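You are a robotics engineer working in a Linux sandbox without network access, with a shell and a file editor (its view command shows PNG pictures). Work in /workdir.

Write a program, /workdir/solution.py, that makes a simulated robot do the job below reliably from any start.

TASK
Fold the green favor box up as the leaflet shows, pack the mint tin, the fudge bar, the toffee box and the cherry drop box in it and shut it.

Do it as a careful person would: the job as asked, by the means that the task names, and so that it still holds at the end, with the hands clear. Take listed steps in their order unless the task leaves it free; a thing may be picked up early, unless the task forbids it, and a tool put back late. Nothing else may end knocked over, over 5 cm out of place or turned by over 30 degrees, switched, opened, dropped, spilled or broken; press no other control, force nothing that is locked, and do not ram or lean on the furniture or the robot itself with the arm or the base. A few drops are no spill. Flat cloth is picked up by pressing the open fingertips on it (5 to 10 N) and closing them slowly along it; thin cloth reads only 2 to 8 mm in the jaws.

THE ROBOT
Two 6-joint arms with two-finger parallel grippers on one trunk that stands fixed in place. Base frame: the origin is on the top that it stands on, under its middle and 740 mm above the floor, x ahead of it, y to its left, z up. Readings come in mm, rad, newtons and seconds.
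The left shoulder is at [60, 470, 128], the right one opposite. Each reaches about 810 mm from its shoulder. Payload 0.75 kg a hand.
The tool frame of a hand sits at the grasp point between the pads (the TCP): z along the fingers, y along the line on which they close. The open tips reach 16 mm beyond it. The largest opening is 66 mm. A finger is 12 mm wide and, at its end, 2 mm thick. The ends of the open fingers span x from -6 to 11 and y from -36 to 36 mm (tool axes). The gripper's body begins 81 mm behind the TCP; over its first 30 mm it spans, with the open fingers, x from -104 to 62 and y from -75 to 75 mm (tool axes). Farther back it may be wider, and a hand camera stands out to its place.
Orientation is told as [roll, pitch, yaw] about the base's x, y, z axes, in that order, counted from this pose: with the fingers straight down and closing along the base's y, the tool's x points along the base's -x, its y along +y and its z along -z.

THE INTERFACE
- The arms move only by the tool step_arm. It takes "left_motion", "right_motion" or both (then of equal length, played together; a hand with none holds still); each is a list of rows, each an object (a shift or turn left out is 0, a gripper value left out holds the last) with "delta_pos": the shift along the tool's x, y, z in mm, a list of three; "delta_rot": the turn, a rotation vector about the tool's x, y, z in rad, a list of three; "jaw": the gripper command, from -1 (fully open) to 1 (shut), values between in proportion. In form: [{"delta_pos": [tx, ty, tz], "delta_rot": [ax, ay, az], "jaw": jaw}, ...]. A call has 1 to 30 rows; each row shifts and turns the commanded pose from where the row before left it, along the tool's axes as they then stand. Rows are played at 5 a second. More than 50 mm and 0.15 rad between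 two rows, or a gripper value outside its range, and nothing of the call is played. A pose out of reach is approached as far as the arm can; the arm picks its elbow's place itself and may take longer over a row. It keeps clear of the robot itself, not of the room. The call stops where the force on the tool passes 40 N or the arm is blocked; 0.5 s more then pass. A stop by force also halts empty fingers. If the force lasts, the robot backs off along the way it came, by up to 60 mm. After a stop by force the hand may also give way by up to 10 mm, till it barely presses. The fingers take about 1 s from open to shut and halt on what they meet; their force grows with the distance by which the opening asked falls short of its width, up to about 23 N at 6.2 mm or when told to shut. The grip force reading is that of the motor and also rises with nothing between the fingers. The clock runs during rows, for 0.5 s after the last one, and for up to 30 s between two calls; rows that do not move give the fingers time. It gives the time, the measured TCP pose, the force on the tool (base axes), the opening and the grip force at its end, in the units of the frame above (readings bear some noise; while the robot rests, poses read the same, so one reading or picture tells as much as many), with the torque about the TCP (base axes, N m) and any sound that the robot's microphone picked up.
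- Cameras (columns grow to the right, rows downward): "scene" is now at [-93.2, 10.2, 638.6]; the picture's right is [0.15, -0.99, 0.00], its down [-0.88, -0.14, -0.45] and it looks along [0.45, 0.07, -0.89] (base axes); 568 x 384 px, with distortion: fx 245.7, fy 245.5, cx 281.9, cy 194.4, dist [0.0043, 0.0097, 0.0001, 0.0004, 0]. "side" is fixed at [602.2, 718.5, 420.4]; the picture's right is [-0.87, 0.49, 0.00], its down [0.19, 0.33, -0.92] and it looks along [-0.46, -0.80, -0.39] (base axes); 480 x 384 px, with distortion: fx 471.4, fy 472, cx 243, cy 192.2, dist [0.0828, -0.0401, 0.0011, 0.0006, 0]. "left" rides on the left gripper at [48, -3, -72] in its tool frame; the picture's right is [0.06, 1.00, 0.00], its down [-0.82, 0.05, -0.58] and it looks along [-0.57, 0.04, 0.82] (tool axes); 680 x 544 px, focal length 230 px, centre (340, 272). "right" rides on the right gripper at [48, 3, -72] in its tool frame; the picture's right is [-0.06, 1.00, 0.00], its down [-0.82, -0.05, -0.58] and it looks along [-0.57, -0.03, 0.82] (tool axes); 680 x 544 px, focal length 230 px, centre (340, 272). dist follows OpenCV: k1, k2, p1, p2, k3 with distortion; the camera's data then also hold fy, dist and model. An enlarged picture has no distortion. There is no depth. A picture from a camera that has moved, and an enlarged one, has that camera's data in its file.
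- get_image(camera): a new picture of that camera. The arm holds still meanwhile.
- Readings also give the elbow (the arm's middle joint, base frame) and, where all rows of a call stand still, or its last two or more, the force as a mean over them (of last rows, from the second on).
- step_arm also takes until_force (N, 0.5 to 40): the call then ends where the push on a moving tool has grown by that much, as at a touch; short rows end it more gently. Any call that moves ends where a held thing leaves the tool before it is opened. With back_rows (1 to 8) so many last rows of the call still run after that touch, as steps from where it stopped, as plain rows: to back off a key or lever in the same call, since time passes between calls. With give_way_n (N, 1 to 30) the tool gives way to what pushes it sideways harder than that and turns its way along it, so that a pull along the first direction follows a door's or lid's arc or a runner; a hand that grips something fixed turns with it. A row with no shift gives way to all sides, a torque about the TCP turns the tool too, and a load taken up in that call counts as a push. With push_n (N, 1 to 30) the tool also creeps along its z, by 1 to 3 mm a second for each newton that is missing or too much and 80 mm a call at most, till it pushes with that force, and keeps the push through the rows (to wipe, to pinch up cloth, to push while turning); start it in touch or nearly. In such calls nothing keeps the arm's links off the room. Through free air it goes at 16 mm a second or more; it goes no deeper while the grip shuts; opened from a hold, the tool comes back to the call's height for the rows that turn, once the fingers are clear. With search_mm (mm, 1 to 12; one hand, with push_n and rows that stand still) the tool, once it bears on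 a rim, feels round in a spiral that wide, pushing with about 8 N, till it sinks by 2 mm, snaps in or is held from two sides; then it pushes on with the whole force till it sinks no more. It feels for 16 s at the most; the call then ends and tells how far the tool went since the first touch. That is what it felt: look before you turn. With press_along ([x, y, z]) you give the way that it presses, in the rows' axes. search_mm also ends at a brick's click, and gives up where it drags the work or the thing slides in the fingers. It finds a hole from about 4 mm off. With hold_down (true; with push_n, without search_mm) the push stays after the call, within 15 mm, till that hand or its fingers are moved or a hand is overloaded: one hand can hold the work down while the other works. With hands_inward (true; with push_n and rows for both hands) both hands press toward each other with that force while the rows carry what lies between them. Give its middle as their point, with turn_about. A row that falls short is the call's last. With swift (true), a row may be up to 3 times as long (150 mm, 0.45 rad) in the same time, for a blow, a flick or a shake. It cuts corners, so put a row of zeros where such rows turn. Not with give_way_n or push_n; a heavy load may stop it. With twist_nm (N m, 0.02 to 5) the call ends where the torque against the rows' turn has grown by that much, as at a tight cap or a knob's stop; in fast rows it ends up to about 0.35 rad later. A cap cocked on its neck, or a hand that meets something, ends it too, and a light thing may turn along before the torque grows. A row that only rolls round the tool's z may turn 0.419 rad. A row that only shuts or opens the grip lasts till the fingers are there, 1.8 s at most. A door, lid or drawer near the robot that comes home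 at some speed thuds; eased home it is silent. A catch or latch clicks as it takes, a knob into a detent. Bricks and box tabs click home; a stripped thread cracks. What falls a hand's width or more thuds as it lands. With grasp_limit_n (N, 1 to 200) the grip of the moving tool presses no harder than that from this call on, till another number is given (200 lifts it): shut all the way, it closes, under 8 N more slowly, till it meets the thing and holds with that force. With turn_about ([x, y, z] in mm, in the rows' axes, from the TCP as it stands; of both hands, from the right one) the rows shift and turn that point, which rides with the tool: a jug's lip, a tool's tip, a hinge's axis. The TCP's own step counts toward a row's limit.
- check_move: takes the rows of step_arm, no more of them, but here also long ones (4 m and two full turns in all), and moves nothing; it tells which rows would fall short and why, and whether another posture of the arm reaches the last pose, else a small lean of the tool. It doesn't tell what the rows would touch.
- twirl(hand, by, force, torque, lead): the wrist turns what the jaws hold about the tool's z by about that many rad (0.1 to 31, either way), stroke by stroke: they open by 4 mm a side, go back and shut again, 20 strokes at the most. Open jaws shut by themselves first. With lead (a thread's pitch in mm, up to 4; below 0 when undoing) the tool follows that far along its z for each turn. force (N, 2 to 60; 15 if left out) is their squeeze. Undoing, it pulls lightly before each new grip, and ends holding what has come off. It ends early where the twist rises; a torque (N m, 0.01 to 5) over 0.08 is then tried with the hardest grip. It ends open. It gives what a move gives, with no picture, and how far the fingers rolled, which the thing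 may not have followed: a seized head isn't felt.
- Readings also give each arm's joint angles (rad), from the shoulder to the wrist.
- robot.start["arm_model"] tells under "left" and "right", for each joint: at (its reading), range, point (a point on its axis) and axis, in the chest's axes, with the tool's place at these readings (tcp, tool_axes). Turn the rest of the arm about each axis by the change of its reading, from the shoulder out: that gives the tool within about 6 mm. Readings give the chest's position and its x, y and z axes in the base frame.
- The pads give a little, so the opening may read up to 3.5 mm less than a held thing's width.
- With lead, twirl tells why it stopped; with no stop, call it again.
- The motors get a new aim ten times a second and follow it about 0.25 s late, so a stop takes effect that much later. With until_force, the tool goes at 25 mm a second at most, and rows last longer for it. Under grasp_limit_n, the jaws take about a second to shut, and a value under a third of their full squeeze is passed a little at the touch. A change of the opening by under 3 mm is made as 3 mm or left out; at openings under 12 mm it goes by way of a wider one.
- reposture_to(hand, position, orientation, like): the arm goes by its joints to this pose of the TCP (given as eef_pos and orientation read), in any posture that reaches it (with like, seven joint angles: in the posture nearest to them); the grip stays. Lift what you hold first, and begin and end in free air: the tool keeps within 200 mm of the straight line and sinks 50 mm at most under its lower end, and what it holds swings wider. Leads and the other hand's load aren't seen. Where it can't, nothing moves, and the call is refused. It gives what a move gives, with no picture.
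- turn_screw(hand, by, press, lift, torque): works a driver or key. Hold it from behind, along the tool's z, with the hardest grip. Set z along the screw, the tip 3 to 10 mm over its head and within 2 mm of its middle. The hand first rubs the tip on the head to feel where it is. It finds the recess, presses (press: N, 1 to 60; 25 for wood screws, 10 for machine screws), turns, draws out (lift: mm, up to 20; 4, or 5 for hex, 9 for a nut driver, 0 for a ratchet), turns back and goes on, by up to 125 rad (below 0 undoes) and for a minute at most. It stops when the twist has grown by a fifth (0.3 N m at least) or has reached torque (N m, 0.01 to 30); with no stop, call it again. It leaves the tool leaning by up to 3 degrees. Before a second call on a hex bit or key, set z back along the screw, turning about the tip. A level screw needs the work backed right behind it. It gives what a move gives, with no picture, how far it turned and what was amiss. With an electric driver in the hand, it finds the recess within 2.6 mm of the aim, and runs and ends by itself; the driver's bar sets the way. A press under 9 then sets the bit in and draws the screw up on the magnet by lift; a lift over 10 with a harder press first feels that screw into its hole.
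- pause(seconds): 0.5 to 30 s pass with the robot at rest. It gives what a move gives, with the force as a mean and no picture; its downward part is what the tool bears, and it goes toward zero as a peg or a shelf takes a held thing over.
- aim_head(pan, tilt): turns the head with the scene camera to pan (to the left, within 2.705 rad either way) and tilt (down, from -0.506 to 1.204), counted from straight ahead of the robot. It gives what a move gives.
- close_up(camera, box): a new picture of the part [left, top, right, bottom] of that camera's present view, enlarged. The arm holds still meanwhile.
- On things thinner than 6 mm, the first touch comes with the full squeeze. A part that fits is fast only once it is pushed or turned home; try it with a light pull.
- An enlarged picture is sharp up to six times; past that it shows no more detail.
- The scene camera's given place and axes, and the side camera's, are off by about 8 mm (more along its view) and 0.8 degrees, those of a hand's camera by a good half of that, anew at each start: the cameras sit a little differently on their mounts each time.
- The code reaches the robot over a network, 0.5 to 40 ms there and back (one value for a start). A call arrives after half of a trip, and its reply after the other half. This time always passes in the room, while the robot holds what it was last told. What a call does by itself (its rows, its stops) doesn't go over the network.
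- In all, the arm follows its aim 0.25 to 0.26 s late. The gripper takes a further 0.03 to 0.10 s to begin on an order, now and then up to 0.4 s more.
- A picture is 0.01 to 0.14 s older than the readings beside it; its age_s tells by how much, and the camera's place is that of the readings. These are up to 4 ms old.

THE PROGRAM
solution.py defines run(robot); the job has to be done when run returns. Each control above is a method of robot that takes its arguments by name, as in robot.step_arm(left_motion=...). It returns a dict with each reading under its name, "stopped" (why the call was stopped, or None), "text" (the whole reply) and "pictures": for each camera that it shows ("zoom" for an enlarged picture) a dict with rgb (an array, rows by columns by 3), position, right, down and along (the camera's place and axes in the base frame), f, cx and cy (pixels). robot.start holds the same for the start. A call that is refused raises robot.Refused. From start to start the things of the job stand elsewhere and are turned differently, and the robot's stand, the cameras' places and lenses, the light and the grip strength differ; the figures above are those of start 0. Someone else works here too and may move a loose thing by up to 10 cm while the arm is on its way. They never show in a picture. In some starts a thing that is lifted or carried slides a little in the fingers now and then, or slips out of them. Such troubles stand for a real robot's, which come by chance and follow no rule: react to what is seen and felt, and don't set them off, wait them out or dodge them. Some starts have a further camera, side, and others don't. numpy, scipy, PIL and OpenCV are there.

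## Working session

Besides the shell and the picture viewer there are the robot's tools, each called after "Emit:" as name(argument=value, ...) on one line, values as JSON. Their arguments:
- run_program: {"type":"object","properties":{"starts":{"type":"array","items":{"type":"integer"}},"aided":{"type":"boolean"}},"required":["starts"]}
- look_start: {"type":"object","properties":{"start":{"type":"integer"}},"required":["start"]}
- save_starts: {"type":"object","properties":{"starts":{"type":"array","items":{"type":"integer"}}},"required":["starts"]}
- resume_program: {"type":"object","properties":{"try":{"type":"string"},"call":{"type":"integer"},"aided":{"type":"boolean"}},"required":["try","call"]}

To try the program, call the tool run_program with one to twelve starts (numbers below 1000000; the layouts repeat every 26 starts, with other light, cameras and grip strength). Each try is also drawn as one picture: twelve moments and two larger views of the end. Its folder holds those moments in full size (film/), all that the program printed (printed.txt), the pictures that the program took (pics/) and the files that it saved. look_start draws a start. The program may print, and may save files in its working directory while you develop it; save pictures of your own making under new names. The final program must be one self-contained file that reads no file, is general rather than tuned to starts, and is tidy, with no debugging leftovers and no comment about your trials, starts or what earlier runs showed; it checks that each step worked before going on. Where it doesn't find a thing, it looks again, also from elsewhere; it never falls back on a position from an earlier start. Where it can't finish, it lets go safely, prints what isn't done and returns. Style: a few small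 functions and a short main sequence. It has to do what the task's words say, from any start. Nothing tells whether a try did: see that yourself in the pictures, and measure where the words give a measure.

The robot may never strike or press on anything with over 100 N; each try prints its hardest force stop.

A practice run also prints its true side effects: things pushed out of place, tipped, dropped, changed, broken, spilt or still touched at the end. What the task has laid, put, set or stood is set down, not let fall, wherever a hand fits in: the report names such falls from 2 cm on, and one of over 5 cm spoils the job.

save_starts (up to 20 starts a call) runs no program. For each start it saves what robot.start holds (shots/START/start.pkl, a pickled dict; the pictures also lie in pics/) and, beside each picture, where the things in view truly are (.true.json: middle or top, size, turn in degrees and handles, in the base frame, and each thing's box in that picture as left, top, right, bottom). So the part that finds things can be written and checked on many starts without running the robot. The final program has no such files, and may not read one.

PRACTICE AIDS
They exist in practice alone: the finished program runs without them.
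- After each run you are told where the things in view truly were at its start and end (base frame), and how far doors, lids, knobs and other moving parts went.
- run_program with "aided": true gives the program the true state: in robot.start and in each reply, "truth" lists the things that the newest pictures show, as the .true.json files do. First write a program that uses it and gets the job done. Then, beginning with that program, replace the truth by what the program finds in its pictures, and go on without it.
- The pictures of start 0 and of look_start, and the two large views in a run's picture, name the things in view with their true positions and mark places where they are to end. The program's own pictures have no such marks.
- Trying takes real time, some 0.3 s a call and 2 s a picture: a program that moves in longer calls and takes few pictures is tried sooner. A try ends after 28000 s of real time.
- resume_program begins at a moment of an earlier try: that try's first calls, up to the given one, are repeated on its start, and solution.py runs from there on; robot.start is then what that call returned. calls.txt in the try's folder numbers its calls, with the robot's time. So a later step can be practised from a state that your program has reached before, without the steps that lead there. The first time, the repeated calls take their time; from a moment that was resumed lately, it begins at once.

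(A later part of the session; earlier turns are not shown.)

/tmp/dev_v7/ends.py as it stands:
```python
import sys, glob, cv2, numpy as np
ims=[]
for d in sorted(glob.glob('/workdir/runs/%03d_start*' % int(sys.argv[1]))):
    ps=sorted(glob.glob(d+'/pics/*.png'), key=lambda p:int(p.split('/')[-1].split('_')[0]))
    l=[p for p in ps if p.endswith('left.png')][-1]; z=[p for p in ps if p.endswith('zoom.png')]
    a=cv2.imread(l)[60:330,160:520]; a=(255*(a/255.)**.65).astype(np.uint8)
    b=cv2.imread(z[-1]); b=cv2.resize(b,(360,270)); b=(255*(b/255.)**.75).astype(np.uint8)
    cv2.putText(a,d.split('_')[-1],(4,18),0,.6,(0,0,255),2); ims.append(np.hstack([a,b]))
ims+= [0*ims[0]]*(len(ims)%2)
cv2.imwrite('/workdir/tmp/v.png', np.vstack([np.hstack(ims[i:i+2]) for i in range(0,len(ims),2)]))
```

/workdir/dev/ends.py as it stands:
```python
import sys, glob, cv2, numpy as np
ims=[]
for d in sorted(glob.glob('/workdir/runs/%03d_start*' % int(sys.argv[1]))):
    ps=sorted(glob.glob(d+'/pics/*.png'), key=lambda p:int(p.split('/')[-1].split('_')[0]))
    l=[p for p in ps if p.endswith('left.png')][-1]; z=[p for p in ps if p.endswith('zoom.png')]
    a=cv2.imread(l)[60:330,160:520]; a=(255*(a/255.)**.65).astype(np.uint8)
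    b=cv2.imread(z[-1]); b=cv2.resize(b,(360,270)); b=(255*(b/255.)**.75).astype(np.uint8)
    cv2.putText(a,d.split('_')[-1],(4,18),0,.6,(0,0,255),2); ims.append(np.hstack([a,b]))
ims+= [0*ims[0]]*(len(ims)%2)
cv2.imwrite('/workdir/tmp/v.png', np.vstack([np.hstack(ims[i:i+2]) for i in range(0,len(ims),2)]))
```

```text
truly, parts that move: green favor box right front ear turns from 90 (shut) to 0 (open) degrees: -0 at the start, -67.5 to 154.4 on the way, 89.5 at the end; green favor box left front ear turns from 90 (shut) to 0 (open) degrees: -0 at the start, -67.5 to 153.1 on the way, 89.5 at the end; green favor box right wall top turns from 90 (shut) to 0 (open) degrees: 0 at the start, 0 to 98.6 on the way, 89.8 at the end; green favor box right inner wall turns from 90 (shut) to 0 (open) degrees: 0 at the start, 0 to 109.9 on the way, 89.4 at the end; green favor box right outer wall turns from 90 (shut) to 0 (open) degrees: -0 at the start, -0 to 90.5 on the way, 89.5 at the end; green favor box left inner wall turns from 90 (shut) to 0 (open) degrees: 0 at the start, 0 to 100.5 on the way, 88.6 at the end; green favor box left wall top turns from 90 (shut) to 0 (open) degrees: 0 at the start, 0 to 99 on the way, 90.7 at the end; green favor box left outer wall turns from 90 (shut) to 0 (open) degrees: -0 at the start, -0 to 90.5 on the way, 89.5 at the end
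Trouble: the mint tin had to be drawn clear first
Trouble: the cherry drop box had to be drawn clear first
Trouble: the cherry drop box had to be drawn clear first
The box is folded, packed and shut.

start 906383: the program ran to its end; ended at 795 s after 533 calls; force stops 0; side effects: none; picture: runs/109_start906383/film.png
truly, at the start (base frame, mm): green favor box middle [212.0, 28.0, 2.0], turned 61.0 degrees; mint tin middle [13.0, -240.0, 9.0], turned -44.0 degrees; green favor box inside top [209.0, 30.0, 3.0], turned 61.0 degrees; fudge bar middle [330.0, -248.0, 9.0], turned 132.0 degrees; toffee box middle [280.0, 373.0, 9.0], turned 145.0 degrees; cherry drop box middle [172.0, 253.0, 9.0], turned -110.0 degrees; green favor box front wall middle [283.0, -10.0, 2.0], turned to 0.0 degrees (shut 90.0, open 0.0); green favor box left front ear middle [227.0, -109.0, 2.0], turned to -0.0 degrees (shut 90.0, open 0.0); green favor box right inner wall middle [298.0, 185.0, 2.0], turned to 0.0 degrees (shut 90.0, open 0.0); green favor box right wall top middle [284.0, 160.0, 2.0], turned to 0.0 degrees (shut 90.0, open 0.0); green favor box right outer wall middle [270.0, 133.0, 2.0], turned to -0.0 degrees (shut 90.0, open 0.0); green favor box right back ear middle [197.0, 166.0, 2.0], turned to 0.0 degrees (shut 90.0, open 0.0); green favor box right front ear middle [336.0, 90.0, 2.0], turned to -0.0 degrees (shut 90.0, open 0.0); green favor box left outer wall middle [154.0, -77.0, 2.0], turned to -0.0 degrees (shut 90.0, open 0.0); green favor box left wall top middle [140.0, -103.0, 2.0], turned to 0.0 degrees (shut 90.0, open 0.0); green favor box right lid wing middle [120.0, 194.0, 2.0], turned to 0.0 degrees (shut 90.0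, open 0.0)
truly, at the end (base frame, mm): green favor box middle [240.0, 0.0, 2.0], turned -93.0 degrees; mint tin middle [269.0, -47.0, 12.0], turned -94.0 degrees; green favor box inside top [244.0, 0.0, 3.0], turned -93.0 degrees; fudge bar middle [277.0, 35.0, 12.0], turned 86.0 degrees; toffee box middle [233.0, 40.0, 12.0], turned 89.0 degrees; cherry drop box middle [227.0, -36.0, 12.0], turned -94.0 degrees; green favor box left wall top middle [245.0, 90.0, 55.0], turned to 90.2 degrees (shut 90.0, open 0.0); green favor box right wall top middle [235.0, -90.0, 54.0], turned to 91.2 degrees (shut 90.0, open 0.0); green favor box right back ear middle [265.0, -92.0, 26.0], turned to 89.5 degrees (shut 90.0, open 0.0); green favor box left outer wall middle [246.0, 93.0, 28.0], turned to 89.5 degrees (shut 90.0, open 0.0); green favor box right outer wall middle [235.0, -93.0, 28.0], turned to 89.5 degrees (shut 90.0, open 0.0); green favor box left back ear middle [275.0, 88.0, 26.0], turned to 89.5 degrees (shut 90.0, open 0.0); green favor box left inner wall middle [245.0, 86.0, 29.0], turned to 89.0 degrees (shut 90.0, open 0.0); green favor box right inner wall middle [235.0, -86.0, 28.0], turned to 88.0 degrees (shut 90.0, open 0.0); green favor box left lid wing middle [245.0, 82.0, 33.0], turned to 88.8 degrees (shut 90.0, open 0.0); green favor box right lid wing middle [236.0, -82.0, 33.0], turned to 88.8 degrees (shut 90.0, open 0.0)
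truly, parts that move: green favor box front wall turns from 90 (shut) to 0 (open) degrees: 0 at the start, 0 to 147.1 on the way, 89.1 at the end; green favor box left front ear turns from 90 (shut) to 0 (open) degrees: -0 at the start, -29 to 153.2 on the way, 89.5 at the end; green favor box right inner wall turns from 90 (shut) to 0 (open) degrees: 0 at the start, 0 to 110 on the way, 88 at the end; green favor box right wall top turns from 90 (shut) to 0 (open) degrees: 0 at the start, 0 to 98.4 on the way, 91.2 at the end; green favor box right outer wall turns from 90 (shut) to 0 (open) degrees: -0 at the start, -0 to 90.5 on the way, 89.5 at the end; green favor box right back ear turns from 90 (shut) to 0 (open) degrees: 0 at the start, -72.5 to 152.3 on the way, 89.5 at the end; green favor box right front ear turns from 90 (shut) to 0 (open) degrees: -0 at the start, -29 to 156.4 on the way, 89.5 at the end; green favor box left outer wall turns from 90 (shut) to 0 (open) degrees: -0 at the start, -0.1 to 90.5 on the way, 89.5 at the end
The box is folded, packed and shut.
```

```bash
cd /workdir && python3 dev/ends.py 109 && cmp solution.py /tmp/final_v11.py && echo same; for d in runs/108_* runs/109_*; do echo "$d: $(grep -i -c -E 'slip|left the|fell|thud' $d/calls.txt) | $(tr '\n' ';' < $d/printed.txt | cut -c1-260)"; done; grep -i -h -E 'slip|left the|fell|thud' runs/10[89]_*/calls.txt | cut -c1-260 | head
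```

```text
same
runs/108_start139801: 0 | Trouble: the mint tin is not where it was;Trouble: the mint tin had to be drawn clear first;The box is folded, packed and shut.;
runs/108_start322185: 0 | The box is folded, packed and shut.;
runs/108_start360823: 0 | Trouble: the fudge bar is not where it was;Trouble: the mint tin had to be drawn clear first;Trouble: the toffee box had to be drawn clear first;The box is folded, packed and shut.;
runs/108_start475180: 0 | Trouble: the cherry drop box had to be drawn clear first;The box is folded, packed and shut.;
runs/108_start621260: 0 | Trouble: the fudge bar had to be drawn clear first;Trouble: the toffee box had to be drawn clear first;The box is folded, packed and shut.;
runs/108_start683286: 0 | Trouble: the toffee box had to be drawn clear first;Trouble: the mint tin had to be drawn clear first;The box is folded, packed and shut.;
runs/108_start694796: 0 | Trouble: the mint tin had to be drawn clear first;Trouble: the toffee box is not where it was;Trouble: the cherry drop box had to be drawn clear first;The box is folded, packed and shut.;
runs/108_start784304: 0 | The box is folded, packed and shut.;
runs/108_start807349: 0 | The box is folded, packed and shut.;
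runs/108_start835478: 0 | Trouble: the cherry drop box had to be drawn clear first;The box is folded, packed and shut.;
runs/108_start864799: 0 | Trouble: the mint tin had to be drawn clear first;Trouble: a move was stopped: stopped in row 9 (right hand): the held thing left the tool; the commanded pose is now the measured one;The box is folded, packed and shut.;
runs/108_start970538: 0 | The box is folded, packed and shut.;
runs/109_start107913: 0 | Trouble: the mint tin had to be drawn clear first;The box is folded, packed and shut.;
runs/109_start119134: 0 | The box is folded, packed and shut.;
runs/109_start178859: 0 | Trouble: the cherry drop box had to be drawn clear first;The box is folded, packed and shut.;
runs/109_start248329: 0 | The box is folded, packed and shut.;
runs/109_start301690: 0 | Trouble: the mint tin had to be drawn clear first;The box is folded, packed and shut.;
runs/109_start312360: 0 | Trouble: the toffee box is not where it was;The box is folded, packed and shut.;
runs/109_start550293: 0 | Trouble: the toffee box is not where it was;The box is folded, packed and shut.;
runs/109_start621695: 0 | The box is folded, packed and shut.;
runs/109_start744944: 0 | Trouble: the mint tin had to be drawn clear first;Trouble: the cherry drop box had to be drawn clear first;The box is folded, packed and shut.;
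runs/109_start797054: 0 | Trouble: the mint tin had to be drawn clear first;Trouble: the cherry drop box had to be drawn clear first;Trouble: the cherry drop box had to be drawn clear first;The box is folded, packed and shut.;
runs/109_start906383: 0 | The box is folded, packed and shut.;
runs/109_start952462: 0 | Trouble: the cherry drop box had to be drawn clear first;The box is folded, packed and shut.;
```

View /workdir/tmp/v.png

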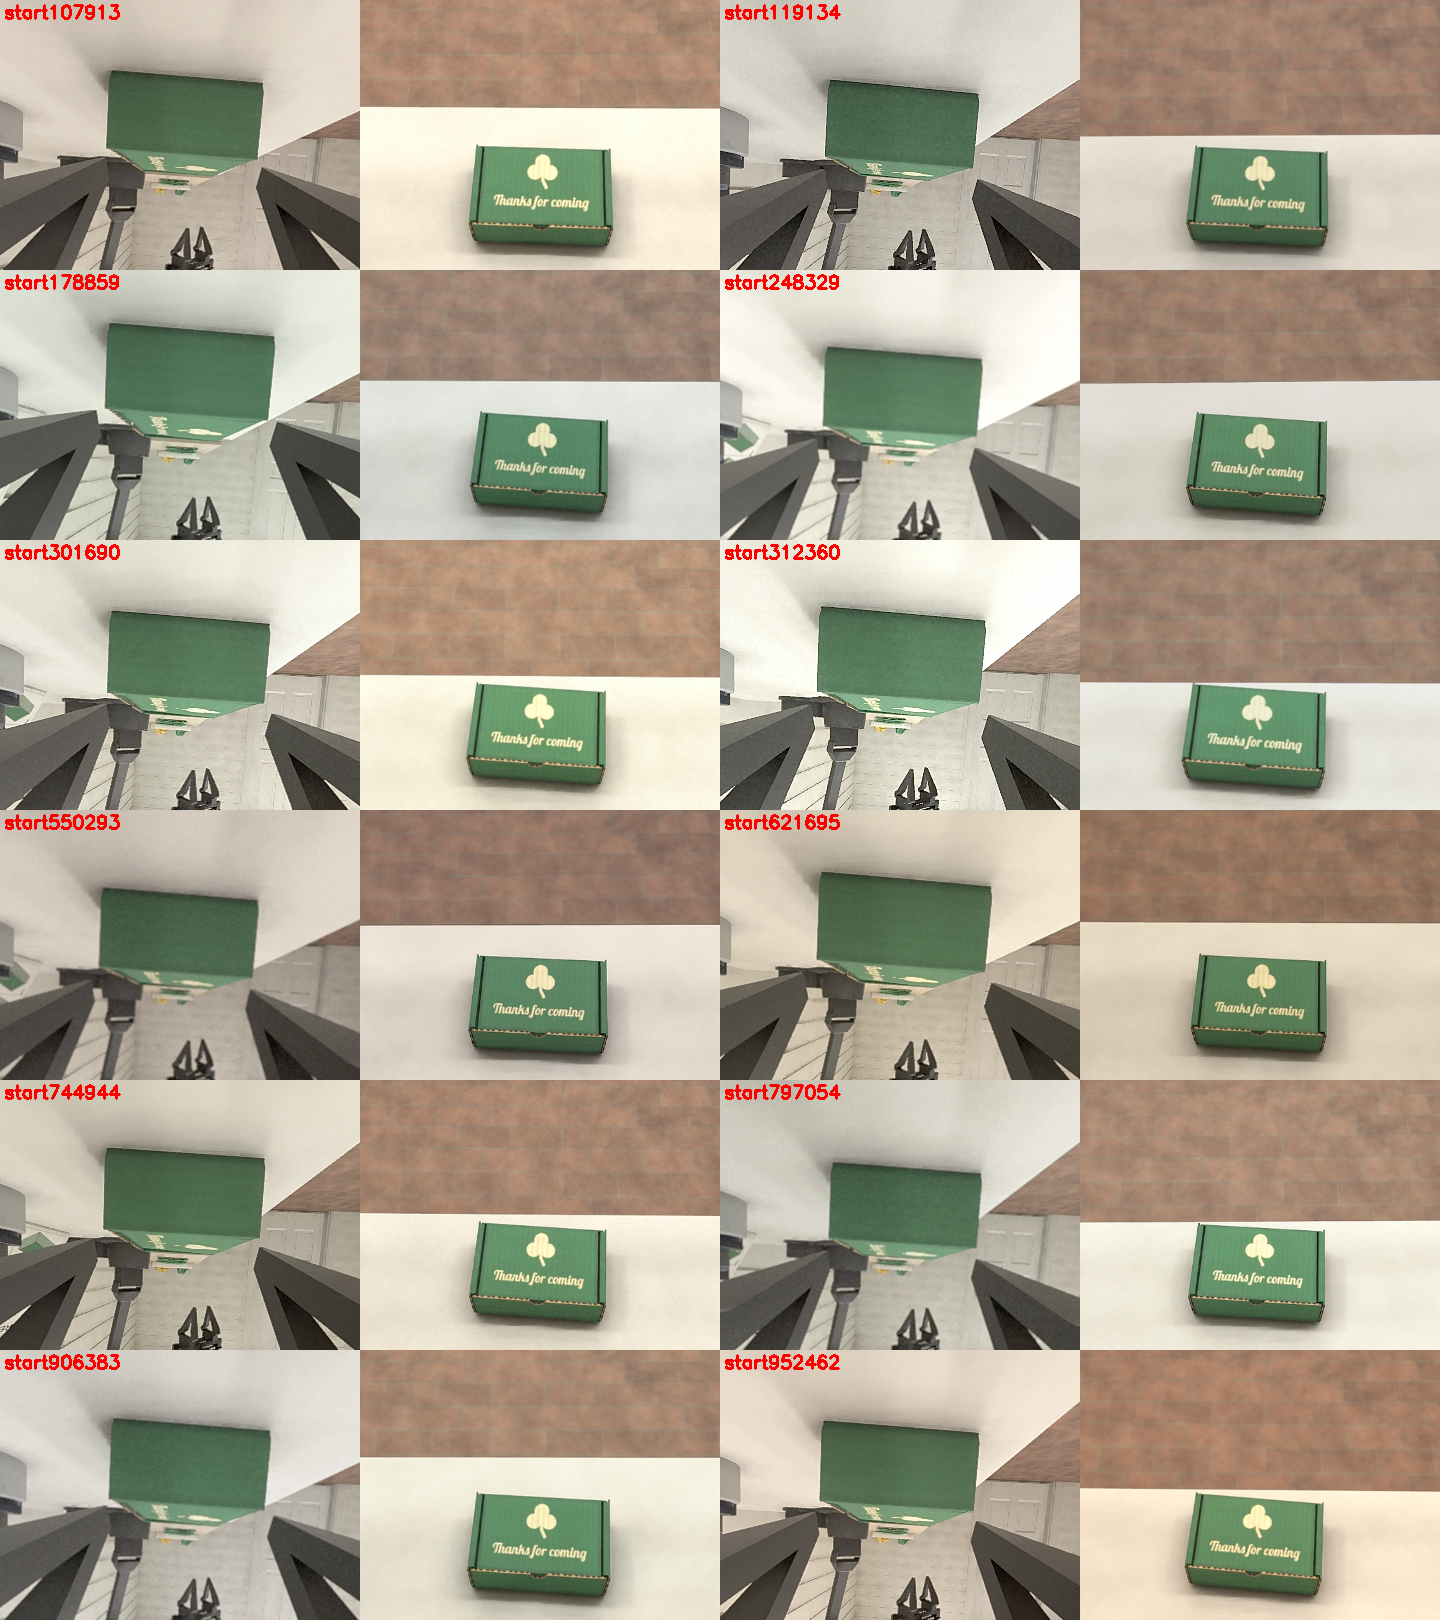

